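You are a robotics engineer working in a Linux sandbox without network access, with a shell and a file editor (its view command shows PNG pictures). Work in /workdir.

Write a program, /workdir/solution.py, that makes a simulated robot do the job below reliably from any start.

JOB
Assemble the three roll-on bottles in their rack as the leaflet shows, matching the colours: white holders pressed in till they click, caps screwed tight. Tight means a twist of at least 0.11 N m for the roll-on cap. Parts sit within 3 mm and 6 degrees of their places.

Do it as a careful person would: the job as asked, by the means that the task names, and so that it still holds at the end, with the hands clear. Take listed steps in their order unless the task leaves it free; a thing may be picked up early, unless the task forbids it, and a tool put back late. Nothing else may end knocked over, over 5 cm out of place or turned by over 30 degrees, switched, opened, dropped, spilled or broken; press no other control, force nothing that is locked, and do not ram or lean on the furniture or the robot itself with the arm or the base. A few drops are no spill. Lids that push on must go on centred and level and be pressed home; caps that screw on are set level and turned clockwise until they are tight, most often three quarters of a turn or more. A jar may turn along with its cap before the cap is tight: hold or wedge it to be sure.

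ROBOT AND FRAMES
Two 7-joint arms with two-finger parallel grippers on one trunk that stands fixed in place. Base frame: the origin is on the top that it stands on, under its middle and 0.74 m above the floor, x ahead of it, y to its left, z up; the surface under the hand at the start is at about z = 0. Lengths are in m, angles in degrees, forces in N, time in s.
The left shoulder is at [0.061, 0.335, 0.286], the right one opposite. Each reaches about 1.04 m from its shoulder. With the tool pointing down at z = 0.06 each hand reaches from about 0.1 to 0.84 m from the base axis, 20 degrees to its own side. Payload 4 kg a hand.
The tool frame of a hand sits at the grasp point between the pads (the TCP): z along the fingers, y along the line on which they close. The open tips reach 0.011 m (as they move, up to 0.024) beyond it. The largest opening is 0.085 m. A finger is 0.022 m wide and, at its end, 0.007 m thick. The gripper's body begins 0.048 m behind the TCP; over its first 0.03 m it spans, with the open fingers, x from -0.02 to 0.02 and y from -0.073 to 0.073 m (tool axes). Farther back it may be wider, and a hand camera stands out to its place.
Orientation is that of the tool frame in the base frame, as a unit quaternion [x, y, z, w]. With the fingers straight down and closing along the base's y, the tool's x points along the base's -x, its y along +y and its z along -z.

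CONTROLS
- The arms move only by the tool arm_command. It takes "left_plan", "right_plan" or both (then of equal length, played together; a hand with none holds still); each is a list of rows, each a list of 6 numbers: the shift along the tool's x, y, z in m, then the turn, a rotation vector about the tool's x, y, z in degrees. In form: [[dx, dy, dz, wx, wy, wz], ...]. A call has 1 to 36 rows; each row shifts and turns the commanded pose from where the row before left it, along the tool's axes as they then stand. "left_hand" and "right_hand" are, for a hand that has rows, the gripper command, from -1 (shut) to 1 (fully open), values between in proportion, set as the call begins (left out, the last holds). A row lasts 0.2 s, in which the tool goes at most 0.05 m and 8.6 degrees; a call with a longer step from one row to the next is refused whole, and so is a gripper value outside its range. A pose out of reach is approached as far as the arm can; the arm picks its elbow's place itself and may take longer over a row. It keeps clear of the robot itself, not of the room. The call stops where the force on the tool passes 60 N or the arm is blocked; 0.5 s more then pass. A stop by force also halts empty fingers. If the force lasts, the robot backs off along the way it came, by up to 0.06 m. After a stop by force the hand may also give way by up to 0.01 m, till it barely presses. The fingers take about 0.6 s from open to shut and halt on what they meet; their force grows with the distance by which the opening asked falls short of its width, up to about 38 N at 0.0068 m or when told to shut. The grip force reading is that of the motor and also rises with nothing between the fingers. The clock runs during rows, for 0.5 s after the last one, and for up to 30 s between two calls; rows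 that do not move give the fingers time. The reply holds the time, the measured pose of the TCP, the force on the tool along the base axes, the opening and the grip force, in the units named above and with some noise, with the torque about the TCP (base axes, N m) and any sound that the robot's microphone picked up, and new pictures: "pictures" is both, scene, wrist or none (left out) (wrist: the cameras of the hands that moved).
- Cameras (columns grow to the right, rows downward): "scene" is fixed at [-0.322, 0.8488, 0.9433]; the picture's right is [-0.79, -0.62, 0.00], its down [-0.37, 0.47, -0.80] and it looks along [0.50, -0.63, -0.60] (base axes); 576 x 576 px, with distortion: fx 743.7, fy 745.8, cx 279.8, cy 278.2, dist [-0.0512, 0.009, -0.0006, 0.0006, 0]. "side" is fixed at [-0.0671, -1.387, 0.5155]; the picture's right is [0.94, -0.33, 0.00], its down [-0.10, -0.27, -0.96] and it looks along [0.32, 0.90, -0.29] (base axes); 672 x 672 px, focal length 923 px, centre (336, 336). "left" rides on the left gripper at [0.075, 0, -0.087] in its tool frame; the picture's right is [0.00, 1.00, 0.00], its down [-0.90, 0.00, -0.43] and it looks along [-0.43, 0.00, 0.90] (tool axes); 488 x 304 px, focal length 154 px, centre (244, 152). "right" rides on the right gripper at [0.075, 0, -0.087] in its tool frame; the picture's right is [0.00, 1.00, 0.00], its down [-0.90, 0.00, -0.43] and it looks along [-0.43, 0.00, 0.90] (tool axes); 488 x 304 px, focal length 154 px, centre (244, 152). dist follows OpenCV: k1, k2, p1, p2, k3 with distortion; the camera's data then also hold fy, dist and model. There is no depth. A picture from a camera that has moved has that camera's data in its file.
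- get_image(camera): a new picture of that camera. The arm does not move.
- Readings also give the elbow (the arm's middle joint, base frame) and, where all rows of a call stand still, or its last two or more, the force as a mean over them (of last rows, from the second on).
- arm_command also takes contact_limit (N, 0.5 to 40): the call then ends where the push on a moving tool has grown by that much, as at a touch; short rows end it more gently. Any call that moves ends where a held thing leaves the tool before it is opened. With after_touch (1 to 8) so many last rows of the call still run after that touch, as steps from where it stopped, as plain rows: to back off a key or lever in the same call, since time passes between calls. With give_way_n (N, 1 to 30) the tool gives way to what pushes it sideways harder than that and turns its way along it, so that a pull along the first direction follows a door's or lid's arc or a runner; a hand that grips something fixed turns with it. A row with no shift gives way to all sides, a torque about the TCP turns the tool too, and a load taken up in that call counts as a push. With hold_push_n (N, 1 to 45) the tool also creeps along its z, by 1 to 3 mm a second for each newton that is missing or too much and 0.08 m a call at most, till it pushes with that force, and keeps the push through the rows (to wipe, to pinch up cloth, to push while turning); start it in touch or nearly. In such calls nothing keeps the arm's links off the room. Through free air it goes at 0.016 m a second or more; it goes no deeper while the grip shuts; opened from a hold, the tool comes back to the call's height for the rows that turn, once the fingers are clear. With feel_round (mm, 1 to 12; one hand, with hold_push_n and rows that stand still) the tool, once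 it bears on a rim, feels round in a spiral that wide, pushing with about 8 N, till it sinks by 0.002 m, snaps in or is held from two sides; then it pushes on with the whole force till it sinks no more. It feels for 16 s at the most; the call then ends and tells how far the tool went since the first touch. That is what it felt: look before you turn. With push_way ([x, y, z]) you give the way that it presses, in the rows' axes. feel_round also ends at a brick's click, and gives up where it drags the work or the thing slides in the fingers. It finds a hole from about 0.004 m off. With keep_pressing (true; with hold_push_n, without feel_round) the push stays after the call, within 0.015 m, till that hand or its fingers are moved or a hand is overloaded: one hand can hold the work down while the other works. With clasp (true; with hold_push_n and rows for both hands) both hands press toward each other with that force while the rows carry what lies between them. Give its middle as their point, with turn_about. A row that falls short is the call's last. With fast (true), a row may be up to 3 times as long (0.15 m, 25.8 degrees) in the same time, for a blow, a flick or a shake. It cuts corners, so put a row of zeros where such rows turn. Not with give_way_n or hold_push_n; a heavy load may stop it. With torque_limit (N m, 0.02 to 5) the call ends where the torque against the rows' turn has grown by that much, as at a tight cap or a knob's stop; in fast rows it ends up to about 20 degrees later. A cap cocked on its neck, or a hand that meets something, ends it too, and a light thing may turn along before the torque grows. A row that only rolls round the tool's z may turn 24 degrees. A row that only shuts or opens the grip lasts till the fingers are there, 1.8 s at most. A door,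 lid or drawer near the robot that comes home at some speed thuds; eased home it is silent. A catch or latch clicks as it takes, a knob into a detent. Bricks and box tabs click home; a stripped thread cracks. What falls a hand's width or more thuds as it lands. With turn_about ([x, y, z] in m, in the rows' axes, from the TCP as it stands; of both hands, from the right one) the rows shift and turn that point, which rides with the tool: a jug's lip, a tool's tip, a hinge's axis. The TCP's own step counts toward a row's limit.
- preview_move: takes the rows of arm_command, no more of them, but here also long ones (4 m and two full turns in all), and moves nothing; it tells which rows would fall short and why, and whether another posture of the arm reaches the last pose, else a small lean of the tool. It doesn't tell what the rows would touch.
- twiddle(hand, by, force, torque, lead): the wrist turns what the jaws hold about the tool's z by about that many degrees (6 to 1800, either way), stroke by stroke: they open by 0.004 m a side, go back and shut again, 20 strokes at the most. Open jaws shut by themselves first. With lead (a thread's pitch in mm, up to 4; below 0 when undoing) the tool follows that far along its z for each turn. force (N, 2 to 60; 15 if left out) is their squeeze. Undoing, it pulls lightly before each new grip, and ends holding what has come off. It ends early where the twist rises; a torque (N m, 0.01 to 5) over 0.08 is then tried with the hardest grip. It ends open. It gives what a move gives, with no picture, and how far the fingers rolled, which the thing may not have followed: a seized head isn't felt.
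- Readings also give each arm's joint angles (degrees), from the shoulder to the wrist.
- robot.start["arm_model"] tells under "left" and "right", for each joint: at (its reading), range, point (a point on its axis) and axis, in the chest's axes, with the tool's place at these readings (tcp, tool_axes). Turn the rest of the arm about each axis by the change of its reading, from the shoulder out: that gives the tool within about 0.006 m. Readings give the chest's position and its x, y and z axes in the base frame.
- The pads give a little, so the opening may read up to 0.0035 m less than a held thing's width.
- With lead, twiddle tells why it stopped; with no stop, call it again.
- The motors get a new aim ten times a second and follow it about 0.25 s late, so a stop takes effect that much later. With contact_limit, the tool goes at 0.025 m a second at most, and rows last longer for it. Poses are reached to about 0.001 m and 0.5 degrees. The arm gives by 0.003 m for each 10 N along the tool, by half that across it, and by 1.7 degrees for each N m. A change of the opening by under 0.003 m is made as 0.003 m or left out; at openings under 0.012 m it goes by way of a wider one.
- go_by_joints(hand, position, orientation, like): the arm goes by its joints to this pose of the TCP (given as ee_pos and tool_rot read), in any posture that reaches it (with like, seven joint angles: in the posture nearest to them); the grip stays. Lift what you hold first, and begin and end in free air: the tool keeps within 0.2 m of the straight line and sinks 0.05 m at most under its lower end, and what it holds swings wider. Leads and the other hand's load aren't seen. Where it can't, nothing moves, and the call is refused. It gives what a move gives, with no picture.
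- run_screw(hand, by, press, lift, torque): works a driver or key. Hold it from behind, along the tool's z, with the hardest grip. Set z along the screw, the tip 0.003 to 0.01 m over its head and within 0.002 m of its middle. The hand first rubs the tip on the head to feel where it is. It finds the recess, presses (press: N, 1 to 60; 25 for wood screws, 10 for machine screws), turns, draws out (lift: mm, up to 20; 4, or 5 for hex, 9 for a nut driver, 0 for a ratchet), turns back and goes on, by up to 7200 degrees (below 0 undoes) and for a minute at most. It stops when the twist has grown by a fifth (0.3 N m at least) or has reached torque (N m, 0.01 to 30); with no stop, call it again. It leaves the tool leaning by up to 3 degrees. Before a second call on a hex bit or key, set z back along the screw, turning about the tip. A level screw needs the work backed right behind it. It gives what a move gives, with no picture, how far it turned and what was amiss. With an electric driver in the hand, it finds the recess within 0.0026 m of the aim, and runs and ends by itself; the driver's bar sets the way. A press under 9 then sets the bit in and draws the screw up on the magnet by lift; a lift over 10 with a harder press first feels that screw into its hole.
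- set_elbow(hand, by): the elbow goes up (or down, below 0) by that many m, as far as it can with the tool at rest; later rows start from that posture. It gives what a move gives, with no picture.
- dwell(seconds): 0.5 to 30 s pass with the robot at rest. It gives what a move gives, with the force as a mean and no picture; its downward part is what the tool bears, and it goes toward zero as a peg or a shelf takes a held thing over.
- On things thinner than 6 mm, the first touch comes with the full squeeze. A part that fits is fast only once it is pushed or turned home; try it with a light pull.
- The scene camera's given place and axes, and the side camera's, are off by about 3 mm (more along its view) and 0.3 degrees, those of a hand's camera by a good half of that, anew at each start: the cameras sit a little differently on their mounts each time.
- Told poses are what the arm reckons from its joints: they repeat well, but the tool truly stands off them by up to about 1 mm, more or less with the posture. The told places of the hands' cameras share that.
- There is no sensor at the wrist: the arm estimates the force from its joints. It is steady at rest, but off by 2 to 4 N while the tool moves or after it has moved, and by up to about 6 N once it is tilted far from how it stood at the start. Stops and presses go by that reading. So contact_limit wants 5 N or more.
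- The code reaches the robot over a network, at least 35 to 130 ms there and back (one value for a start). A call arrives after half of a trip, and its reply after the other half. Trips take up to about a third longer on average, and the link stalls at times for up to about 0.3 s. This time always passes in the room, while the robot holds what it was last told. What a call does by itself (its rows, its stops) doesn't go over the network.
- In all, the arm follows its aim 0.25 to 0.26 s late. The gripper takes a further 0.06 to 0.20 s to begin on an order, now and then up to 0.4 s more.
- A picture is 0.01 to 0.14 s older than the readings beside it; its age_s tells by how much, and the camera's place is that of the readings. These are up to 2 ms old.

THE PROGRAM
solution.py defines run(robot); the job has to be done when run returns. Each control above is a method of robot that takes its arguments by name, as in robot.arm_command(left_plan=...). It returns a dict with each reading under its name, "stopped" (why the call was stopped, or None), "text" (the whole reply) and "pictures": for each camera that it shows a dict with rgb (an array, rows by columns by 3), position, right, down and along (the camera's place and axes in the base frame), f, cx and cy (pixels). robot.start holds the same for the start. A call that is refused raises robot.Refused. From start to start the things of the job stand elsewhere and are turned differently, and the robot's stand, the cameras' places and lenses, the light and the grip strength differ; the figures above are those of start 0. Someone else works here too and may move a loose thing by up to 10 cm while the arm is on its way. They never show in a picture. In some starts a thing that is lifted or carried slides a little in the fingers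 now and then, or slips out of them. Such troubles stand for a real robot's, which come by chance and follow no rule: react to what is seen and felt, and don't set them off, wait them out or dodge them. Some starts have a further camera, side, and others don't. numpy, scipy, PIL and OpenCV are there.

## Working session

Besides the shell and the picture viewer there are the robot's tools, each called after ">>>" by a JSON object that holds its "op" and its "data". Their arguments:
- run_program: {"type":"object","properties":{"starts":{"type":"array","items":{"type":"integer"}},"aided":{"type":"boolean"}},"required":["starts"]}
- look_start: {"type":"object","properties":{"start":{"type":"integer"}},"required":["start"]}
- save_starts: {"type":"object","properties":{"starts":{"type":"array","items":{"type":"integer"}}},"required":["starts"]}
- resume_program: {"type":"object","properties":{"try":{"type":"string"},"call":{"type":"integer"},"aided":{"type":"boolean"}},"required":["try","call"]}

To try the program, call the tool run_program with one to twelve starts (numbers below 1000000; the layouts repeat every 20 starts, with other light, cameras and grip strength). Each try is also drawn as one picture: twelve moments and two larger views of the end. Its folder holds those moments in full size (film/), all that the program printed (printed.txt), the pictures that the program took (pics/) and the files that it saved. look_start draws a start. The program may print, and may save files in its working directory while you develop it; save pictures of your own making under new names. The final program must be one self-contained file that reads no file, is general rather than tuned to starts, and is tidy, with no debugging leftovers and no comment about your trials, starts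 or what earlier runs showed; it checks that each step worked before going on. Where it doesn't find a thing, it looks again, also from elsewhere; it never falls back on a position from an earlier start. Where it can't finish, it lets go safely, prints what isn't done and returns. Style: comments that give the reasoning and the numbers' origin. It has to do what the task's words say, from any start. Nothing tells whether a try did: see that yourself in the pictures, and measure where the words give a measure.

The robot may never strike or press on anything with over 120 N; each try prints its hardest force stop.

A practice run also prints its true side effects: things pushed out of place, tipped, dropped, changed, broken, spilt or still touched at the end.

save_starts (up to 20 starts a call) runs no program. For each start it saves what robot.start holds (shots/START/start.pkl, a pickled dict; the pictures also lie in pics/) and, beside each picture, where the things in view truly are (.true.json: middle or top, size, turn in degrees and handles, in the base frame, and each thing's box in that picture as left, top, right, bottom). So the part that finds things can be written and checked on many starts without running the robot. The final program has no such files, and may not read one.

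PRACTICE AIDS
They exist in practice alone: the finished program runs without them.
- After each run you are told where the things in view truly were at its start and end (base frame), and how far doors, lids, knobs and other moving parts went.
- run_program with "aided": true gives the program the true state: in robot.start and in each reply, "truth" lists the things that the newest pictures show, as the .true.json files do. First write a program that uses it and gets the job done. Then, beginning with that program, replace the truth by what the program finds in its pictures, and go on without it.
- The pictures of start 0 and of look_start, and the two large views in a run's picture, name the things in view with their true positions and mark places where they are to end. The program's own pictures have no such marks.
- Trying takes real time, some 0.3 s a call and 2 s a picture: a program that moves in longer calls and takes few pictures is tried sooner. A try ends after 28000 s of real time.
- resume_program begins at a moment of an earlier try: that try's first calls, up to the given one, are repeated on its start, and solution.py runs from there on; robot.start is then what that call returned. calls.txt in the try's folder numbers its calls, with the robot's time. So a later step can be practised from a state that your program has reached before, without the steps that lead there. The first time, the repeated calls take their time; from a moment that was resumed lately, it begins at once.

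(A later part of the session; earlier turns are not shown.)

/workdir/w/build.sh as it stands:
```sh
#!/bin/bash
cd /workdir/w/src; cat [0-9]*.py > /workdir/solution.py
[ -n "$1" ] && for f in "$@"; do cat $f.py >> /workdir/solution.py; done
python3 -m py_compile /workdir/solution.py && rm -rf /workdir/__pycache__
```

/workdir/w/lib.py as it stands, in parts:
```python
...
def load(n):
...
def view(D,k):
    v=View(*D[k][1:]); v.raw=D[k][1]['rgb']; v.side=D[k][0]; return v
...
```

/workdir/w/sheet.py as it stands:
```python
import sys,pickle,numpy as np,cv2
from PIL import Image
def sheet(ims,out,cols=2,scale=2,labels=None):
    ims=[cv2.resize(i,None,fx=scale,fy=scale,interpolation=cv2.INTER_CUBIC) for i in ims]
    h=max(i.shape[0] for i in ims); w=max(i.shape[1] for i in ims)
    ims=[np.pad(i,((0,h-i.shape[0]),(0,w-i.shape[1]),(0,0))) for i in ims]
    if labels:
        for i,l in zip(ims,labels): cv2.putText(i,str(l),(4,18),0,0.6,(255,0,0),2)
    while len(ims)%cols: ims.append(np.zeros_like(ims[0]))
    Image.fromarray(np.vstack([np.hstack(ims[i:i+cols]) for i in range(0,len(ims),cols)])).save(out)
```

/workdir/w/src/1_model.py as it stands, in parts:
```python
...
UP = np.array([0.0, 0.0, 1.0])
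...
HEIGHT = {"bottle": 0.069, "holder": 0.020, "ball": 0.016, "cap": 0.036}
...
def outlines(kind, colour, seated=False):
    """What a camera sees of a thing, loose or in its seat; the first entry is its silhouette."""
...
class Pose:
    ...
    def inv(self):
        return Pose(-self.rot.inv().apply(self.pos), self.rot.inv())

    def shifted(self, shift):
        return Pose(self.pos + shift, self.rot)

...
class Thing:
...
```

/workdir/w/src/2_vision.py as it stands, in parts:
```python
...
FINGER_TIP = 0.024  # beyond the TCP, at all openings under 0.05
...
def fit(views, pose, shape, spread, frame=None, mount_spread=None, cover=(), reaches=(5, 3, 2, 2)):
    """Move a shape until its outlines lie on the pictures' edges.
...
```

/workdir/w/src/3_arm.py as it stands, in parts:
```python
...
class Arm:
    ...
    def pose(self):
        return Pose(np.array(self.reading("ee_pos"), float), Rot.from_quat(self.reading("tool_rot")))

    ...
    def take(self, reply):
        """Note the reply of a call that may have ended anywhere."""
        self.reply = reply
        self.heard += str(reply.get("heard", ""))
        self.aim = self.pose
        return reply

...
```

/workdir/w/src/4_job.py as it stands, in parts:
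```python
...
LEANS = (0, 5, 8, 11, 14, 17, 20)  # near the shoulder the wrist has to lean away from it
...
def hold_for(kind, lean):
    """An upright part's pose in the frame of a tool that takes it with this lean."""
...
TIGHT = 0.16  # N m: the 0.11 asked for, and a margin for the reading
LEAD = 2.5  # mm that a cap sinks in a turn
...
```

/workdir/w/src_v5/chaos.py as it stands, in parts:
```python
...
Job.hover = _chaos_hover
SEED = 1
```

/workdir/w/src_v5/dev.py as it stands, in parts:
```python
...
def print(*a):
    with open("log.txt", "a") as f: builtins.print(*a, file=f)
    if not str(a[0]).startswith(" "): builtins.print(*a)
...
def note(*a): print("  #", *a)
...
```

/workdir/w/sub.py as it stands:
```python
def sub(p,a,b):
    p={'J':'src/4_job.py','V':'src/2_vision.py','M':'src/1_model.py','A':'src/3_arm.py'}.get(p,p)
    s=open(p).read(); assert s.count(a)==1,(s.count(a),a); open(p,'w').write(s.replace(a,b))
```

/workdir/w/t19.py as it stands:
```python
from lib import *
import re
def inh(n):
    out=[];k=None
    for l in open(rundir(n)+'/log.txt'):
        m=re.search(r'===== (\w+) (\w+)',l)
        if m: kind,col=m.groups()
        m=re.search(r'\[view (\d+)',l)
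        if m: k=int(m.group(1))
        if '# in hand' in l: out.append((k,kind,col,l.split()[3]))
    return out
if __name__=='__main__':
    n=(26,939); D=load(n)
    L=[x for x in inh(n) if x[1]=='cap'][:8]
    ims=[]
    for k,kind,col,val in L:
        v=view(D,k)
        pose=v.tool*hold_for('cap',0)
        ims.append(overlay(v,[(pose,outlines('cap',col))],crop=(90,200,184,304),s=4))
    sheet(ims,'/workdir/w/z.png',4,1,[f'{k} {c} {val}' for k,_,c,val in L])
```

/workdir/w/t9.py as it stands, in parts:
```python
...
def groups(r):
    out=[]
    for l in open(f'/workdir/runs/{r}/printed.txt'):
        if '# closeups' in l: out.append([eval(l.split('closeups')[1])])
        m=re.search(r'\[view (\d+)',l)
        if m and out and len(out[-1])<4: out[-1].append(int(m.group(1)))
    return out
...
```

View /workdir/w/z.png

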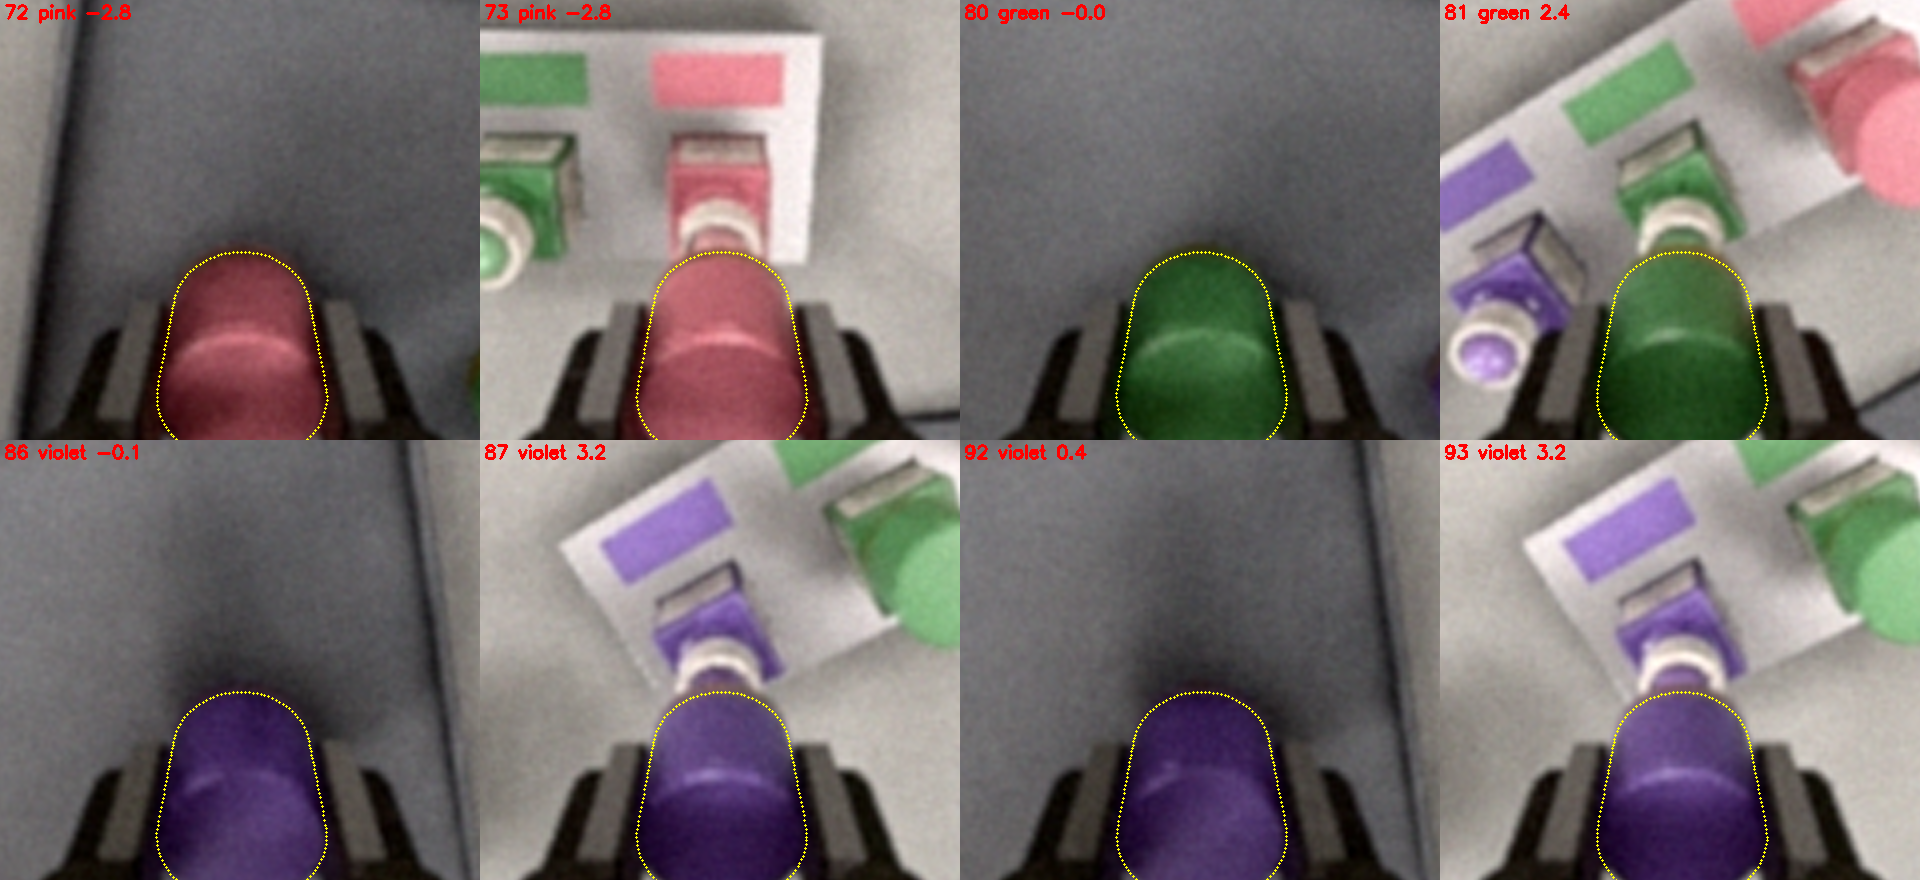

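```bash
cd /workdir/w; cat > t20.py <<'E'
from t19 import *
import lib
class Backdrop(Block):
    def hides(self, eye, points):
        return super().hides(eye, eye + 10 * (points - eye))
def lie(view, part, cover=(), tilt=6):
    pads = view.tool * Pose(UP * (FINGER_TIP - 0.005), part.pose.rot)
    spread = [0.004, 0.0005, 0, 0, 0 if part.kind == "ball" else tilt, 0]
    found = fit([view], view.tool * part.pose, outlines(part.kind, part.colour), spread, pads, cover=cover, reaches=(6, 3, 2, 2))
    top = (view.tool.inv() * found.pose)(UP * HEIGHT[part.kind])
    return (top - part.pose(UP * HEIGHT[part.kind]))[0]*1000
R=[]
for d in sorted(glob.glob('/workdir/runs/026_*')+glob.glob('/workdir/runs/021_*')):
    m=re.search(r'(\d+)_start(\d+)',d); n=(int(m[1]),int(m[2]))
    import io,contextlib
    with contextlib.redirect_stdout(io.StringIO()): D=load(n)
    ref=None
    for k,kind,col,val in inh(n):
        if kind!='cap': continue
        v=view(D,k); lean=min(LEANS,key=lambda l:abs(l-(180-v.tool.tilt)))
        part=Thing('cap',col,hold_for('cap',lean))
        foot=(v.tool*part.pose).pos
        if foot[2]<.05:
            ref=[lie(v,part),lie(v,part),lie(v,part),lie(v,part,tilt=0)]; continue
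        a=[lie(v,part),lie(v,part,[Backdrop(*foot[:2],.098,radius=.009,bottom=.088)]),lie(v,part,[Backdrop(*foot[:2],.099,radius=.012,bottom=.085)]),lie(v,part,tilt=0)]
        R.append(np.array(a)-ref); print(n,col,R[-1].round(1))
R=np.array(R); print(R.mean(0),R.std(0),abs(R).max(0))
E
python3 t20.py
```

```text
(21, 20) pink [ 0.8  1.1  2.2 -1.3]
(21, 20) green [1.9 1.9 2.  0.6]
(21, 20) violet [1.9 1.9 1.9 0.6]
(21, 21) pink [ 0.8  1.   1.1 -0.2]
(21, 21) green [0.1 0.1 0.1 0. ]
(21, 21) violet [0.7 0.6 0.5 0. ]
(21, 22) pink [-1.1 -0.6 -0.1 -1. ]
(21, 22) green [0.6 0.7 1.1 0.1]
(21, 22) violet [ 0.1  0.1  0.6 -0.1]
(21, 24) pink [ 1.2  1.6  2.3 -1.7]
(21, 24) green [1.3 1.3 1.4 0.3]
(21, 24) violet [1.4 1.4 1.4 0.3]
(21, 27) pink [ 0.7  1.   1.4 -0.2]
(21, 27) green [0.9 0.8 1.  0. ]
(21, 35) pink [ 0.6  0.6  0.9 -0.9]
(21, 35) green [3.  3.  3.  0.7]
(21, 35) green [1.7 1.7 1.9 0.3]
(21, 35) violet [2.  1.9 1.8 0.6]
(21, 36) pink [ 0.5  0.8  1.7 -0.7]
(21, 36) pink [ 0.3  0.5  1.3 -0.7]
(21, 36) green [0.2 0.1 0.1 0.2]
(21, 36) violet [ 0.6  0.6  0.5 -0.1]
(21, 36) violet [ 0.5  0.5  0.3 -0. ]
(21, 37) pink [ 0.3  0.6  1.1 -0.3]
(21, 37) pink [ 0.5  0.7  1.1 -0.3]
(21, 37) green [-0.3 -0.3 -0.  -0. ]
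(21, 37) violet [ 0.8  1.   1.2 -0. ]
(26, 917) pink [ 0.6  0.8  1.2 -1.1]
(26, 917) pink [ 0.2  0.5  0.8 -1.2]
(26, 917) green [-0.1 -0.1  0.2 -0. ]
(26, 917) violet [-0.4 -0.3 -0.3 -0.4]
(26, 918) pink [-0.2  0.3  0.6 -1.5]
(26, 918) green [-0.6 -0.5 -0.3 -0.5]
(26, 918) violet [-0.   0.   0.2 -0.1]
(26, 921) pink [ 0.9  0.9  1.3 -1.3]
(26, 921) green [ 0.7  0.7  0.7 -0.1]
(26, 921) violet [-0.  -0.   0.1 -0.3]
(26, 922) pink [ 0.3  0.6  0.9 -0.3]
(26, 922) green [-0.3 -0.3 -0.2 -0.2]
(26, 922) violet [-0.2 -0.2 -0.1 -0.2]
(26, 927) pink [ 0.1  0.4  0.7 -1.8]
(26, 927) green [ 0.6  0.5  0.6 -0.2]
(26, 927) violet [ 1.2  1.2  1.2 -0.1]
(26, 928) pink [-0.9 -0.5  0.2 -2.1]
(26, 928) green [-0.   0.1  0.3 -0.3]
(26, 928) violet [ 0.4  0.3  0.4 -0.1]
(26, 933) pink [ 2.3  2.5  3.  -1. ]
(26, 933) green [1.2 1.2 1.3 0.2]
(26, 933) violet [2.2 2.1 2.  0.7]
(26, 939) pink [-0.1 -0.   0.1 -1.2]
(26, 939) green [2.3 2.1 1.8 0.8]
(26, 939) violet [3.2 3.  3.  1. ]
(26, 939) violet [2.8 2.5 2.5 1.2]
(26, 939) violet [2.9 2.7 2.8 0.5]
(26, 939) violet [2.7 2.5 2.4 1. ]
(26, 939) violet [3.1 3.  2.9 0.8]
(26, 939) violet [2.9 2.7 2.7 0.7]
(26, 939) violet [2.5 2.3 2.3 0.9]
[ 0.9102  0.9577  1.1556 -0.1687] [1.086  0.9903 0.944  0.7436] [3.191  2.9959 3.0487 2.0813]
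```

```bash
cd /workdir/runs; for f in */log.txt */printed.txt; do if grep -q "slid in" $f && grep -q "^  @" $f; then echo "== $f"; grep -E "in hand|  @|slid in|=====" $f | grep -B5 "slid in" | cut -c1-150; fi; done 2>/dev/null | head -80; grep -c "slid in" */log.txt | grep -v ":0"
```

```text
== 022_start7/log.txt
  # ===== cap violet
  @ roll-on cap [0.364, -0.31, 0.023] tool [-1.3 -0.4 20.3] tilt 0 yaw -90.0
  # in hand -2.2 0.79
  @ roll-on cap [0.159, 0.157, 0.137] tool [-0.9  0.3 20.2] tilt 0 yaw -15.0
  # in hand 2.0 0.84
Mishap: the violet cap slid in the fingers.
== 023_start14/log.txt
  # ===== bottle pink
  @ roll-on bottle [0.401, 0.259, 0.04] tool [ 0.5  0.2 24.4] tilt 0 yaw -115.0
  # in hand -0.5 0.66
  @ roll-on bottle [0.147, -0.096, 0.15] tool [ 0.4 -0.2 27.6] tilt 0 yaw 110.0
  # in hand 2.8 0.75
Mishap: the pink bottle slid in the fingers.
== 016_start2/printed.txt
  # ===== bottle violet
  @ roll-on bottle [0.514, 0.353, 0.04] tool [ 0.2 -0.1 24.2] tilt 0 yaw -118.0
  # in hand [-0.9504  0.3944] 0.76
  @ roll-on bottle [0.194, -0.085, 0.147] tool [ 0.7 -0.5 28.8] tilt 0 yaw -96.0
  # in hand [1.4529 3.7627] 0.65
Trying again: the violet bottle slid in the fingers.
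== 018_start3/printed.txt
  # ===== bottle pink
  @ roll-on bottle [0.411, 0.336, 0.04] tool [ 0.6  0.2 23.9] tilt 0 yaw -76.0
  # in hand [-0.5126 -0.4663] 0.72
  @ roll-on bottle [0.148, 0.078, 0.146] tool [-0.3 -0.1 31.2] tilt 1 yaw -150.0
  # in hand [2.3    4.7856] 0.44
Mishap: the pink bottle slid in the fingers.
--
  # ===== holder violet
  @ ball holder [0.278, 0.377, 0.015] tool [-0.4  0.5 25.6] tilt 0 yaw -76.0
  # in hand [-1.6664  0.2511] 0.74
  @ ball holder [0.214, -0.035, 0.128] tool [-0.4  0.5 24.6] tilt 0 yaw 134.0
  # in hand [0.8419 0.2338] 0.41
Mishap: the white holder slid in the fingers.
== 018_start5/printed.txt
  # ===== holder green
  @ ball holder [0.281, 0.533, 0.015] tool [ 0.  -0.1 25.5] tilt 0 yaw -99.0
  # in hand [-0.9804  0.0166] 0.72
  @ ball holder [0.187, 0.035, 0.128] tool [-0.2 -0.3 25.3] tilt 0 yaw 78.0
  # in hand [-5.036  -0.8263] 0.28
Mishap: the white holder slid in the fingers.
--
  # ===== holder violet
  @ ball holder [0.282, 0.534, 0.015] tool [-0.3 -0.1 25.3] tilt 0 yaw -99.0
  # in hand [-0.4593  0.4543] 0.78
  @ ball holder [0.183, -0.032, 0.129] tool [-0.1 -0.  24. ] tilt 0 yaw 79.0
  # in hand [-4.0079 -0.6064] 0.29
Mishap: the white holder slid in the fingers.
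--
  # ===== holder violet
  @ ball holder [0.392, 0.238, 0.01] tool [-0.7 -0.4 25.7] tilt 0 yaw 167.0
  # in hand [-1.4907  0.3505] 0.84
  @ ball holder [0.184, -0.03, 0.129] tool [-0.5  0.1 23.7] tilt 1 yaw 42.0
  # in hand [-6.7652 -1.7851] 0.33
Mishap: the white holder slid in the fingers.
== 018_start6/printed.txt
  # ===== bottle violet
  @ roll-on bottle [0.387, 0.42, 0.04] tool [ 0.8  0.2 24.4] tilt 0 yaw -93.0
  # in hand [-0.3776 -0.5518] 0.67
  @ roll-on bottle [0.16, 0.104, 0.148] tool [ 0.4  0.  29. ] tilt 1 yaw -178.0
  # in hand [0.7584 4.0391] 0.65
Mishap: the violet bottle slid in the fingers.
021_start20/log.txt:3
021_start21/log.txt:2
021_start35/log.txt:1
021_start37/log.txt:2
022_start7/log.txt:1
023_start14/log.txt:1
026_start921/log.txt:1
026_start939/log.txt:6
```

```bash
cd /workdir/w; cat > t20.py <<'E'
from t19 import *
import io,contextlib
def lie(view, part, tilt=6):
    pads = view.tool * Pose(UP * (FINGER_TIP - 0.005), part.pose.rot)
    spread = [0.004, 0.0005, 0, 0, 0 if part.kind == "ball" else tilt, 0]
    found = fit([view], view.tool * part.pose, outlines(part.kind, part.colour), spread, pads, reaches=(6, 3, 2, 2))
    top = (view.tool.inv() * found.pose)(UP * HEIGHT[part.kind])
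    return (top - part.pose(UP * HEIGHT[part.kind]))[0]*1000
T=(6,2,1,0.5,0)
R=[];S=[]
for d in sorted(glob.glob('/workdir/runs/026_*')+glob.glob('/workdir/runs/021_*')+glob.glob('/workdir/runs/022_*')):
    m=re.search(r'(\d+)_start(\d+)',d); n=(int(m[1]),int(m[2]))
    with contextlib.redirect_stdout(io.StringIO()): D=load(n)
    ref=None
    for k,kind,col,val in inh(n):
        if kind!='cap': continue
        v=view(D,k); lean=min(LEANS,key=lambda l:abs(l-(180-v.tool.tilt)))
        part=Thing('cap',col,hold_for('cap',lean))
        foot=(v.tool*part.pose).pos
        if foot[2]<.05:
            ref=np.array([lie(v,part,t) for t in T]); 
            up=replace(part,pose=part.pose.shifted(-UP*.005))
            S.append([lie(v,up,t) for t in T]-ref); continue
        R.append([lie(v,part,t) for t in T]-ref)
R=np.array(R); print(len(R),R.mean(0),R.std(0),R.min(0),R.max(0))
S=np.array(S); print('5mm',S.mean(0),S.std(0))
E
python3 t20.py
```

```text
65 [ 0.7789  0.4061  0.0477 -0.1774 -0.2712] [1.7392 1.409  1.1111 0.9807 0.9367] [-10.0395  -5.4398  -4.2902  -3.9612  -3.8415] [3.191  2.73   1.7885 1.2183 1.1617]
5mm [7.5955 6.089  3.6692 3.2027 3.0582] [1.7657 1.5441 1.1863 1.0167 0.9497]
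```

```bash
cd /workdir/runs; cat > ../w/tw.py <<'E'
import re,glob,sys
for d in sys.argv[1:]:
    L=open(d+'/log.txt').read().split('\n'); out=[]
    col=None;on=False;cur=''
    for l in L:
        m=re.search(r'===== (\w+) (\w+)',l)
        if m: kind,col=m.groups()
        if 'fingers rolled:' in l:
            on=True;T=[];r=re.search(r'rolled: ([\d.]+)',l)[1]; why=l.split('stopped:')[-1][:28] if 'stopped' in l else '-'; continue
        m=re.search(r' T(-?[\d.]+) q',l)
        if on and m: T.append(float(m[1]))
        if on and '# twist' in l:
            on=False; print(d[-8:],col[:1],r,why[-12:],' '.join('%.2f'%(t-T[-1]) for t in T[:-1]))
        m=re.search(r'# rack \[.*\] (-?[\d.]+) ([\d.]+) ([\d.]+)',l)
        if m and col and kind=='cap' and abs(float(m[1]))>.5 and float(m[2])>.75 and float(m[3])>80: print('      rack turned',m[1])
E
python3 ../w/tw.py 021_* 026_*
```

```text
_start20 p 502.0 e wrist rose -0.13 0.22
_start20 g 496.0 e wrist rose 0.00 0.05 0.30
_start20 v 502.0 e wrist rose -0.06 -0.11 0.26
_start21 p 513.0 e wrist rose -0.08 0.04 0.61
_start21 g 500.0 e wrist rose 0.03 0.21 0.65
_start21 v 509.0 e wrist rose -0.03 -0.02 0.29
      rack turned -0.74
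_start22 p 502.0 e wrist rose 0.01 0.11 0.42
_start22 g 511.0 e wrist rose -0.03 0.04 0.71
_start22 v 501.0 e wrist rose -0.14 -0.03 0.43
_start24 p 471.0 e wrist rose -0.05 -0.03 0.17 0.40
_start24 g 517.0 e wrist rose 0.06 0.46
_start24 v 513.0 e wrist rose -0.03 -0.27 0.08 0.21 0.12 0.23
_start27 p 512.0 e wrist rose 0.01 0.27
_start27 g 482.0 e wrist rose -0.01 0.01 0.33
_start35 p 516.0 e wrist rose -0.20 -0.17 0.53
_start35 g 502.0 e wrist rose 0.05 0.25 0.60
_start35 v 506.0 e wrist rose 0.04 0.00 0.36
_start36 p 490.0 e wrist rose 0.08 0.00 0.71
_start36 g 505.0 e wrist rose -0.05 0.00 0.35
_start36 v 509.0 e wrist rose 0.08 0.07 0.55
_start37 p 497.0 e wrist rose -0.09 -0.15 0.28
_start37 g 510.0 e wrist rose -0.01 0.13 0.36
_start37 v 515.0 e wrist rose 0.14 0.03 0.48
start917 p 496.0 e wrist rose 0.03 0.19 0.48
start917 g 510.0 e wrist rose 0.01 -0.01 -0.02 0.12 0.38
start917 v 521.0 e wrist rose -0.15 -0.14 0.29
start918 p 502.0 e wrist rose 0.02 0.04 0.17 0.38
start918 g 503.0 e wrist rose 0.04 0.05 0.27 0.60
start918 v 500.0 e wrist rose -0.02 -0.05 0.20 0.46
start921 p 519.0 e wrist rose 0.07 0.04 0.05 0.23 0.48
      rack turned -0.68
start921 g 493.0 e wrist rose -0.12 -0.09 0.11 0.56
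      rack turned -4.58
start921 v 499.0 e wrist rose -0.01 -0.05 0.08 0.57
      rack turned -1.92
start922 p 496.0 e wrist rose -0.16 -0.17 0.19
start922 g 511.0 e wrist rose 0.08 0.10 0.30 0.80
      rack turned -2.41
start922 v 495.0 e wrist rose 0.06 0.14 0.05 0.08 0.48
      rack turned -1.64
start927 p 518.0 e wrist rose 0.04 -0.04 -0.03 0.12 0.48
start927 g 492.0 e wrist rose -0.02 -0.06 -0.14 0.16 0.19 0.18 0.14 0.11 0.19 0.08 0.21
      rack turned -3.14
start927 v 519.0 e wrist rose 0.10 0.11 0.13 0.07 0.51
start928 p 509.0 e wrist rose 0.05 0.06 0.16 0.50
      rack turned -3.26
start928 g 500.0 e wrist rose 0.01 0.02 0.09 0.58
start928 v 494.0 e wrist rose 0.09 0.08 0.09 0.26 0.68
      rack turned -5.56
start933 p 502.0 e wrist rose 0.12 0.09 0.41
start933 g 518.0 e wrist rose 0.05 0.06 -0.02 0.13 0.11 0.26 0.23 0.18 0.24 0.43
start933 v 502.0 e wrist rose 0.08 0.00 -0.09 0.31 0.78
      rack turned -0.63
start939 p 500.0 e wrist rose -0.13 -0.09 0.00 0.11 0.17
start939 g 502.0 e wrist rose 0.02 -0.03 -0.08 0.15 0.27 0.28
start939 v 492.0 e wrist rose -0.02 -0.05 -0.02 0.11 0.52
```

```bash
cd /workdir; cat w/src/exp2.py; ls runs/026_start928 runs/026_start928/film | head -40; grep -n "twiddle" runs/026_start928/calls.txt | cut -c1-200; grep -n -B3 -A12 "twiddle" runs/026_start928/calls.txt | sed -n 1,20p | cut -c1-200
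```

```text
def run(robot):
    start = robot.start
    pic = start["pictures"]["right"]
    start["pictures"]["left"] = pic
    J = Job(robot); arm = J.right
    arm.mount = Pose(np.array([0.0011130747311032634, -0.0317183087667884, -0.11210983495032359]), Rot.from_quat([0.0010854046942119326, -0.00030608952942173047, -0.00024490142512239286, 0.9999993341143492]))
    J.rack = upright(.2302, -.1082, 0, -1.1); J.tops = dict.fromkeys(HUES, .097)
    J.load = Load(Thing("cap", "pink", hold_for("cap", 0)), arm.pose)
    h = heading_of(arm.pose.rot)
    for off, ang in ((1.5, 0), (1.5, 180), (2.5, 90), (2.5, 270), (3.5, 45), (3.5, 225), (2, 135), (2, 315)):
        arm.move(tool_for(J.load.part.pose, J.seat("pink", CLEAR), h), rest=2)
        J.track_rack(arm.look())
        note("=====", off, ang, J.rack.pos, J.rack.yaw)
        tool_at = lambda z: tool_for(J.load.part.pose, J.seat("pink", z) + towards(ang) * off / 1000, h)
        J.lower(arm, tool_at, 0.096, HOME["cap"] - 0.002)
        on_thread = tool_at(HOME["cap"] + 0.009).pos[2]
        for reach in (3, 4):
            if arm.pose.pos[2] > on_thread:
                arm.follow([], rest=3, hold_push_n=6, feel_round=reach)
        note("foot", arm.pose.pos[2] - tool_at(0).pos[2])
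        arm.rise(0.04)
runs/026_start928:
calls.txt
film
film.png
log.txt
pics
printed.txt
solution.py
truth.pkl
views.pkl

runs/026_start928/film:
00_0s.png
01_29s.png
02_54s.png
03_93s.png
04_128s.png
05_163s.png
06_204s.png
07_254s.png
08_318s.png
09_419s.png
10_569s.png
11_754s.png
298:298 540.3 s twiddle
330:330 639.0 s twiddle
360:360 734.1 s twiddle
295-295 471.5 s arm_command
296-296 482.9 s arm_command
297-297 484.5 s arm_command
298:298 540.3 s twiddle
299-299 542.0 s arm_command
300-300 543.4 s arm_command
301-301 544.8 s arm_command
302-302 546.2 s arm_command
303-303 548.1 s arm_command
304-304 549.3 s arm_command
305-305 549.4 s get_image
306-306 553.1 s go_by_joints
307-307 554.3 s arm_command
308-308 554.5 s get_image
309-309 557.2 s go_by_joints
310-310 558.5 s arm_command
--
327-327 580.6 s arm_command
328-328 582.7 s arm_command
329-329 584.3 s arm_command
```

View /workdir/runs/026_start928/film.png

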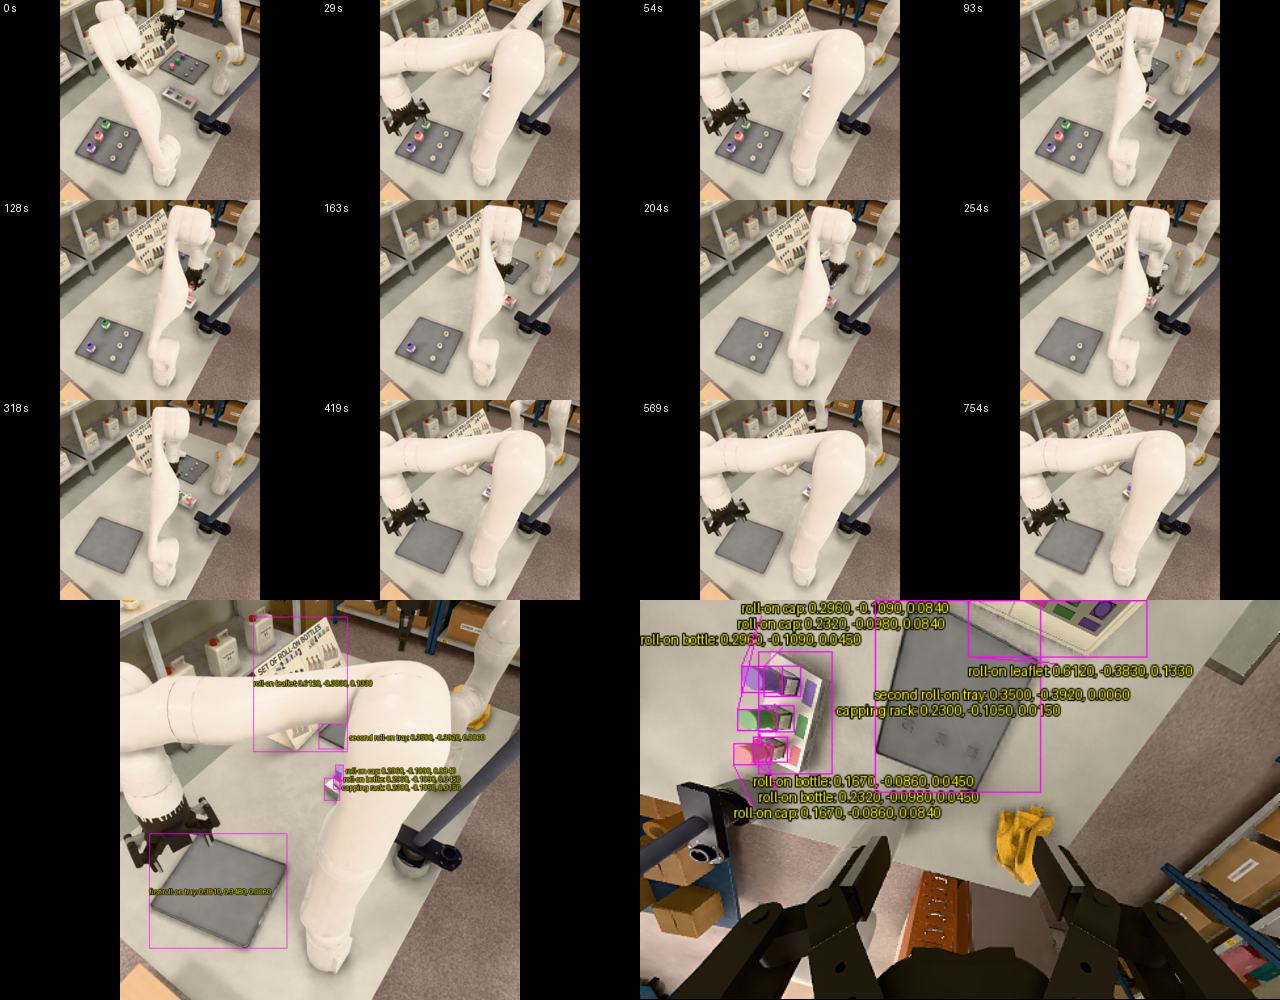

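```bash
cd /workdir; cp -r w/src w/src_v6; cat > w/mk_tw.sh <<'E'
#!/bin/bash
# usage: mk_tw.sh "<twiddle kwargs>"
cat > /workdir/solution.py <<EOF
def run(robot):
    def show(r, tag):
        print(tag, r["t"], "T", r["right_torque"][2], "w", r["right_gripper_width"], "g", r["right_grip_force"], "q7", r["right_joint angles"][6], r.get("fingers rolled"), r.get("strokes"), r["stopped"], r.get("heard"))
        return r
    show(robot.twiddle(hand="right", lead=2.5, $1), "tw")
    r = show(robot.arm_command(right_plan=[[0]*6]*4, right_hand=-1), "grip")
    free = r["right_torque"][2]
    for k in range(${2:-0}):
        r = show(robot.arm_command(right_plan=[[0,0,0,0,0,1.25]]+[[0]*6]*3), "turn")
        if r["right_torque"][2] > free + .2: break
    show(robot.arm_command(right_plan=[[0]*6]*4, right_hand=0.1), "open")
    robot.arm_command(right_plan=[[0,0,-0.03,0,0,0]]*3, pictures="both")
EOF
E
chmod +x w/mk_tw.sh; w/mk_tw.sh "by=720, torque=0.15" 20; cat solution.py | head -8
```

```text
def run(robot):
    def show(r, tag):
        print(tag, r["t"], "T", r["right_torque"][2], "w", r["right_gripper_width"], "g", r["right_grip_force"], "q7", r["right_joint angles"][6], r.get("fingers rolled"), r.get("strokes"), r["stopped"], r.get("heard"))
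        return r
    show(robot.twiddle(hand="right", lead=2.5, by=720, torque=0.15), "tw")
    r = show(robot.arm_command(right_plan=[[0]*6]*4, right_hand=-1), "grip")
    free = r["right_torque"][2]
    for k in range(20):
```

>>> {"op": "resume_program", "data": {"try": "026_start928", "call": 359}}

```text
start 928: the program ran to its end; ended at 743 s after 7 calls; force stops 0; side effects: none; picture: runs/027_start928/film.png
truly, at the start (base frame, m): capping rack middle [0.23, -0.108, 0.015], turned -1.0 degrees; roll-on bottle middle [0.439, 0.361, 0.04], turned -77.0 degrees; roller ball middle [0.287, -0.461, 0.013], turned -93.0 degrees; roll-on bottle middle [0.455, 0.291, 0.04], turned -77.0 degrees; roller ball middle [0.293, -0.317, 0.013], turned -93.0 degrees; roll-on bottle middle [0.423, 0.431, 0.04], turned -77.0 degrees; roller ball middle [0.29, -0.389, 0.013], turned -93.0 degrees; ball holder middle [0.306, 0.405, 0.015], turned -77.0 degrees; roll-on cap middle [0.413, -0.323, 0.023], turned -93.0 degrees; ball holder middle [0.322, 0.334, 0.015], turned -77.0 degrees; roll-on cap middle [0.41, -0.395, 0.023], turned -93.0 degrees; ball holder middle [0.338, 0.264, 0.015], turned -77.0 degrees; roll-on cap middle [0.407, -0.467, 0.023], turned -93.0 degrees; roll-on leaflet middle [0.612, -0.383, 0.133], turned -89.0 degrees; second roll-on tray middle [0.35, -0.392, 0.006], turned -93.0 degrees; first roll-on tray middle [0.381, 0.348, 0.006], turned -77.0 degrees
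truly, at the end (base frame, m): capping rack middle [0.23, -0.111, 0.015], turned -5.0 degrees; roll-on bottle middle [0.165, -0.097, 0.045], turned -97.0 degrees; roller ball middle [0.166, -0.098, 0.089], turned -72.0 degrees; roll-on bottle middle [0.231, -0.103, 0.045], turned -97.0 degrees; roller ball middle [0.231, -0.102, 0.089], turned -103.0 degrees; roll-on bottle middle [0.297, -0.108, 0.045], turned -97.0 degrees; roller ball middle [0.297, -0.109, 0.089], turned -106.0 degrees; ball holder middle [0.297, -0.108, 0.081], turned 171.0 degrees; roll-on cap middle [0.165, -0.097, 0.084], turned 50.0 degrees; ball holder middle [0.231, -0.103, 0.081], turned -173.0 degrees; roll-on cap middle [0.231, -0.103, 0.084], turned 65.0 degrees; ball holder middle [0.165, -0.097, 0.081], turned -159.0 degrees; roll-on cap middle [0.297, -0.108, 0.084], turned 67.0 degrees; second roll-on tray middle [0.35, -0.392, 0.006], turned -93.0 degrees; first roll-on tray middle [0.381, 0.348, 0.006], turned -77.0 degrees; roll-on leaflet middle [0.612, -0.383, 0.133], turned -89.0 degrees
tw 733.8 T 0.02 w 0.0452 g 0.1 q7 -58.2 494.0 6 the twist at the wrist rose to the torque asked for None
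grip 735.6 T 0.02 w 0.0304 g 43.9 q7 -58.2 None None None None
turn 737.0 T 0.05 w 0.0304 g 43.8 q7 -59.0 None None None None
turn 738.5 T 0.06 w 0.0304 g 43.9 q7 -59.9 None None None None
turn 739.9 T 0.28 w 0.0304 g 44.0 q7 -60.7 None None None None
open 741.9 T 0.07 w 0.0471 g 0.1 q7 -61.1 None None None None
```

```bash
cd /workdir; w/mk_tw.sh "by=720, torque=0.15" 22; sed -i 's/free + .2:/free + 2:/; s/print(tag.*/print(tag, r["right_torque"][2], r["right_joint angles"][6], r.get("fingers rolled") or "", end=" | ")/' solution.py; cat solution.py | head -4
```

```text
def run(robot):
    def show(r, tag):
        print(tag, r["right_torque"][2], r["right_joint angles"][6], r.get("fingers rolled") or "", end=" | ")
        return r
```

>>> {"op": "resume_program", "data": {"try": "026_start928", "call": 359}}

```text
start 928: the program ran to its end; ended at 770 s after 26 calls; force stops 0; side effects: none; picture: runs/028_start928/film.png
truly, at the start (base frame, m): capping rack middle [0.23, -0.108, 0.015], turned -1.0 degrees; roll-on bottle middle [0.439, 0.361, 0.04], turned -77.0 degrees; roller ball middle [0.287, -0.461, 0.013], turned -93.0 degrees; roll-on bottle middle [0.455, 0.291, 0.04], turned -77.0 degrees; roller ball middle [0.293, -0.317, 0.013], turned -93.0 degrees; roll-on bottle middle [0.423, 0.431, 0.04], turned -77.0 degrees; roller ball middle [0.29, -0.389, 0.013], turned -93.0 degrees; ball holder middle [0.306, 0.405, 0.015], turned -77.0 degrees; roll-on cap middle [0.413, -0.323, 0.023], turned -93.0 degrees; ball holder middle [0.322, 0.334, 0.015], turned -77.0 degrees; roll-on cap middle [0.41, -0.395, 0.023], turned -93.0 degrees; ball holder middle [0.338, 0.264, 0.015], turned -77.0 degrees; roll-on cap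 middle [0.407, -0.467, 0.023], turned -93.0 degrees; roll-on leaflet middle [0.612, -0.383, 0.133], turned -89.0 degrees; second roll-on tray middle [0.35, -0.392, 0.006], turned -93.0 degrees; first roll-on tray middle [0.381, 0.348, 0.006], turned -77.0 degrees
truly, at the end (base frame, m): capping rack middle [0.231, -0.093, 0.015], turned -21.0 degrees; roll-on bottle middle [0.172, -0.063, 0.045], turned -111.0 degrees; roll-on bottle middle [0.234, -0.086, 0.045], turned -111.0 degrees; roll-on bottle middle [0.295, -0.109, 0.045], turned -113.0 degrees; roll-on cap middle [0.172, -0.063, 0.084], turned 36.0 degrees; roll-on cap middle [0.234, -0.086, 0.084], turned 51.0 degrees; roll-on cap middle [0.295, -0.109, 0.084], turned 50.0 degrees; second roll-on tray middle [0.35, -0.392, 0.006], turned -93.0 degrees; first roll-on tray middle [0.381, 0.348, 0.006], turned -77.0 degrees; roll-on leaflet middle [0.612, -0.383, 0.133], turned -89.0 degrees; small parcel middle [0.2, 0.8, 0.16], turned 0.0 degrees
tw 0.02 -58.2 494.0 | grip 0.02 -58.2  | turn 0.05 -59.0  | turn 0.06 -59.9  | turn 0.28 -60.7  | turn 0.4 -61.6  | turn 0.47 -62.4  | turn 0.53 -63.3  | turn 0.65 -64.0  | turn 0.86 -64.8  | turn 0.78 -65.8  | turn 0.87 -66.7  | turn 0.86 -67.9  | turn 0.82 -68.9  | turn 0.81 -69.8  | turn 0.81 -70.8  | turn 0.78 -72.5  | turn 0.7 -73.5  | turn 0.7 -73.9  | turn 0.68 -75.2  | turn 0.69 -76.0  | turn 0.72 -77.6  | turn 0.71 -78.1  | turn 0.63 -79.0  | open 0.02 -80.2  |
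```

```bash
cd /workdir; grep twiddle runs/026_start927/calls.txt; w/mk_tw.sh "by=720, torque=0.15" 16; sed -i 's/free + .2:/free + 2:/; s/print(tag.*/print(tag, r["right_torque"][2], r["right_joint angles"][6], r.get("fingers rolled") or "", end=" | ")/' solution.py
```

```text
321 556.1 s twiddle
352 643.4 s twiddle
389 750.1 s twiddle
```

>>> {"op": "resume_program", "data": {"try": "026_start927", "call": 351}}

```text
start 927: the program ran to its end; ended at 671 s after 20 calls; force stops 0; side effects: none; picture: runs/029_start927/film.png
truly, at the start (base frame, m): capping rack middle [0.212, 0.196, 0.015], turned -149.0 degrees; roll-on bottle middle [0.414, 0.455, 0.04], turned -87.0 degrees; roller ball middle [0.245, -0.31, 0.013], turned -90.0 degrees; roll-on bottle middle [0.418, 0.383, 0.04], turned -87.0 degrees; roller ball middle [0.245, -0.166, 0.013], turned -90.0 degrees; roll-on bottle middle [0.41, 0.526, 0.04], turned -87.0 degrees; roller ball middle [0.245, -0.238, 0.013], turned -90.0 degrees; ball holder middle [0.291, 0.52, 0.015], turned -87.0 degrees; roll-on cap middle [0.365, -0.166, 0.023], turned -90.0 degrees; ball holder middle [0.295, 0.448, 0.015], turned -87.0 degrees; roll-on cap middle [0.365, -0.238, 0.023], turned -90.0 degrees; ball holder middle [0.299, 0.376, 0.015], turned -87.0 degrees; roll-on cap middle [0.365, -0.31, 0.023], turned -90.0 degrees; first roll-on tray middle [0.355, 0.451, 0.006], turned -87.0 degrees; second roll-on tray middle [0.305, -0.238, 0.006], turned -90.0 degrees; roll-on leaflet middle [0.57, -0.308, 0.133], turned -90.0 degrees
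truly, at the end (base frame, m): capping rack middle [0.212, 0.196, 0.015], turned -149.0 degrees; roll-on bottle middle [0.273, 0.223, 0.045], turned -151.0 degrees; roller ball middle [0.273, 0.223, 0.089], turned 39.0 degrees; roll-on bottle middle [0.216, 0.189, 0.045], turned -61.0 degrees; roller ball middle [0.215, 0.189, 0.089], turned -9.0 degrees; roll-on bottle middle [0.159, 0.155, 0.045], turned -150.0 degrees; roller ball middle [0.159, 0.154, 0.089], turned 2.0 degrees; ball holder middle [0.159, 0.155, 0.081], turned 138.0 degrees; roll-on cap middle [0.273, 0.223, 0.084], turned 164.0 degrees; ball holder middle [0.216, 0.189, 0.081], turned -101.0 degrees; roll-on cap middle [0.216, 0.189, 0.084], turned 164.0 degrees; ball holder middle [0.273, 0.223, 0.081], turned -30.0 degrees; roll-on cap middle [0.365, -0.31, 0.023], turned -90.0 degrees; first roll-on tray middle [0.355, 0.451, 0.006], turned -87.0 degrees
tw 0.0 -91.0 492.0 | grip 0.03 -91.0  | turn -0.04 -91.8  | turn -0.06 -93.0  | turn 0.03 -93.9  | turn 0.37 -94.6  | turn 0.39 -95.5  | turn 0.32 -96.5  | turn 0.2 -97.6  | turn 0.14 -98.9  | turn 0.07 -100.4  | turn 0.03 -101.4  | turn 0.1 -101.9  | turn 0.05 -103.4  | turn 0.04 -104.4  | turn -0.01 -105.6  | turn -0.06 -106.6  | turn 0.02 -107.5  | open -0.21 -107.9  |
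```

```bash
cd /workdir; cat > solution.py <<'E'
def run(robot):
    def show(r, tag):
        t = {x["name"][-6:]: x.get("yaw") for x in r.get("truth") or [] if "centre" in x and abs(x["centre"][0]-.214)<.01 and abs(x["centre"][1]-.19)<.012}
        print(tag, r["right_torque"][2], r["right_gripper_width"], r["right_joint angles"][6], r["right_force"], r.get("fingers rolled") or "", r.get("heard") or "", t)
        return r
    show(robot.twiddle(hand="right", lead=2.5, by=720, torque=0.15), "tw")
    r = show(robot.arm_command(right_plan=[[0]*6]*4, right_hand=-1, pictures="wrist"), "grip")
    for k in range(20):
        r = show(robot.arm_command(right_plan=[[0,0,0,0,0,1.25]]+[[0]*6]*3, pictures="wrist"), "turn")
    show(robot.arm_command(right_plan=[[0]*6]*4, right_hand=0.1, pictures="wrist"), "open")
E
```

```text
(no output)
```

>>> {"op": "resume_program", "data": {"try": "026_start927", "call": 351, "aided": true}}

```text
start 927: the program ran to its end; ended at 676 s after 23 calls; force stops 0; side effects: none; picture: runs/030_start927/film.png
truly, at the start (base frame, m): capping rack middle [0.212, 0.196, 0.015], turned -149.0 degrees; roll-on bottle middle [0.414, 0.455, 0.04], turned -87.0 degrees; roller ball middle [0.245, -0.31, 0.013], turned -90.0 degrees; roll-on bottle middle [0.418, 0.383, 0.04], turned -87.0 degrees; roller ball middle [0.245, -0.166, 0.013], turned -90.0 degrees; roll-on bottle middle [0.41, 0.526, 0.04], turned -87.0 degrees; roller ball middle [0.245, -0.238, 0.013], turned -90.0 degrees; ball holder middle [0.291, 0.52, 0.015], turned -87.0 degrees; roll-on cap middle [0.365, -0.166, 0.023], turned -90.0 degrees; ball holder middle [0.295, 0.448, 0.015], turned -87.0 degrees; roll-on cap middle [0.365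, -0.238, 0.023], turned -90.0 degrees; ball holder middle [0.299, 0.376, 0.015], turned -87.0 degrees; roll-on cap middle [0.365, -0.31, 0.023], turned -90.0 degrees; first roll-on tray middle [0.355, 0.451, 0.006], turned -87.0 degrees; second roll-on tray middle [0.305, -0.238, 0.006], turned -90.0 degrees; roll-on leaflet middle [0.57, -0.308, 0.133], turned -90.0 degrees
truly, at the end (base frame, m): capping rack middle [0.212, 0.196, 0.015], turned -149.0 degrees; roll-on bottle middle [0.273, 0.222, 0.045], turned -151.0 degrees; roll-on bottle middle [0.216, 0.189, 0.045], turned -62.0 degrees; roll-on bottle middle [0.159, 0.155, 0.045], turned -150.0 degrees; roller ball middle [0.159, 0.154, 0.089], turned 2.0 degrees; ball holder middle [0.159, 0.155, 0.081], turned 138.0 degrees; roll-on cap middle [0.273, 0.222, 0.084], turned 164.0 degrees; roll-on cap middle [0.216, 0.189, 0.084], turned 163.0 degrees; roll-on cap middle [0.365, -0.31, 0.023], turned -90.0 degrees; first roll-on tray middle [0.355, 0.451, 0.006], turned -87.0 degrees; second roll-on tray middle [0.305, -0.238, 0.006], turned -90.0 degrees
tw 0.0 0.0451 -91.0 [-0.3, -0.4, 0.6] 492.0  {'g rack': -149.0, 'bottle': -58.0, 'on cap': 167.0}
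grip 0.03 0.0312 -91.0 [-0.7, -0.5, 0.8]   {'g rack': -149.0, 'bottle': -58.0, 'on cap': 167.0}
turn -0.05 0.0312 -91.8 [-1.6, -0.1, 1.0]   {'g rack': -149.0, 'bottle': -59.0, 'on cap': 166.0}
turn -0.06 0.0312 -93.0 [-1.8, -0.7, 1.6]   {'g rack': -149.0, 'bottle': -60.0, 'on cap': 165.0}
turn 0.09 0.0312 -93.9 [-2.2, -1.6, 0.2]   {'g rack': -149.0, 'bottle': -61.0, 'on cap': 163.0}
turn 0.44 0.0312 -94.7 [-1.7, -1.0, 0.1]   {'g rack': -149.0, 'bottle': -62.0, 'on cap': 163.0}
turn 0.43 0.0312 -95.5 [-1.3, -1.2, 0.4]   {'g rack': -149.0, 'bottle': -62.0, 'on cap': 163.0}
turn 0.28 0.0312 -96.7 [-0.9, -0.8, 0.4]   {'g rack': -149.0, 'bottle': -62.0, 'on cap': 163.0}
turn 0.24 0.0312 -97.6 [-0.7, 0.1, -0.6]   {'g rack': -149.0, 'bottle': -62.0, 'on cap': 163.0}
turn 0.24 0.0307 -98.7 [0.4, -0.8, 0.4]   {'g rack': -149.0, 'bottle': -62.0, 'on cap': 163.0}
turn 0.11 0.0307 -99.9 [1.7, -0.7, -1.1]   {'g rack': -149.0, 'bottle': -62.0, 'on cap': 163.0}
turn 0.17 0.0307 -100.9 [0.5, -1.3, 0.1]   {'g rack': -149.0, 'bottle': -62.0, 'on cap': 163.0}
turn 0.12 0.0307 -102.2 [-0.4, -1.2, -0.2]   {'g rack': -149.0, 'bottle': -62.0, 'on cap': 163.0}
turn -0.01 0.0304 -103.3 [-1.5, 0.2, 1.5]   {'g rack': -149.0, 'bottle': -61.0, 'on cap': 163.0}
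turn 0.19 0.0304 -104.4 [-1.7, 1.1, 0.9]   {'g rack': -149.0, 'bottle': -62.0, 'on cap': 163.0}
turn 0.13 0.0304 -105.3 [-1.5, 0.4, 0.8]   {'g rack': -149.0, 'bottle': -62.0, 'on cap': 163.0}
turn 0.01 0.0304 -106.3 [-1.1, -0.7, 1.1]   {'g rack': -149.0, 'bottle': -62.0, 'on cap': 163.0}
turn 0.03 0.03 -107.2 [-1.4, -0.8, 1.2]   {'g rack': -149.0, 'bottle': -62.0, 'on cap': 163.0}
turn 0.22 0.03 -108.1 [-1.4, 0.4, 2.4]   {'g rack': -149.0, 'bottle': -62.0, 'on cap': 163.0}
turn 0.42 0.0304 -109.1 [-1.4, -0.3, 1.8]   {'g rack': -149.0, 'bottle': -62.0, 'on cap': 163.0}
turn 0.54 0.0304 -109.8 [-1.1, -1.3, 0.9]   {'g rack': -149.0, 'bottle': -62.0, 'on cap': 163.0}
turn 0.67 0.0304 -110.9 [-0.6, -1.0, 1.2]   {'g rack': -149.0, 'bottle': -62.0, 'on cap': 163.0}
open -0.03 0.0473 -112.1 [-0.9, 0.9, -1.1]   {'g rack': -149.0, 'bottle': -62.0, 'on cap': 163.0}
```

```bash
cd /workdir/w; python3 - <<'E'
from sub import sub
sub('J','''        # Two pictures of a part that kept its place differ by up to 1.5 mm.
        if lie is None or abs(lie - self.load.lie) > 0.0025:''','''        # Two pictures of a part that kept its place differ by up to 1.5 mm, of a cap by up to 4.
        if lie is None or abs(lie - self.load.lie) > (0.005 if part.kind == "cap" else 0.0025):''')
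sub('J','''        """A cap takes about one and a half turns.  The square pocket keeps the bottle from turning."""
        for again in range(4):
            reply = arm.take(self.robot.twiddle(hand=arm.side, by=720, torque=0.25, lead=LEAD))
            note("keys", [key for key in reply if "_" not in key])
''','''        """A cap takes about one and a half turns.  The square pocket keeps the bottle from turning."""
        for again in range(6):
            reply = arm.take(self.robot.twiddle(hand=arm.side, by=720, torque=TIGHT, lead=LEAD))
''')
E
sed -i 's/^SEED = 1/SEED = 2/' src/chaos.py; ./build.sh dev chaos
```

```text
(no output)
```

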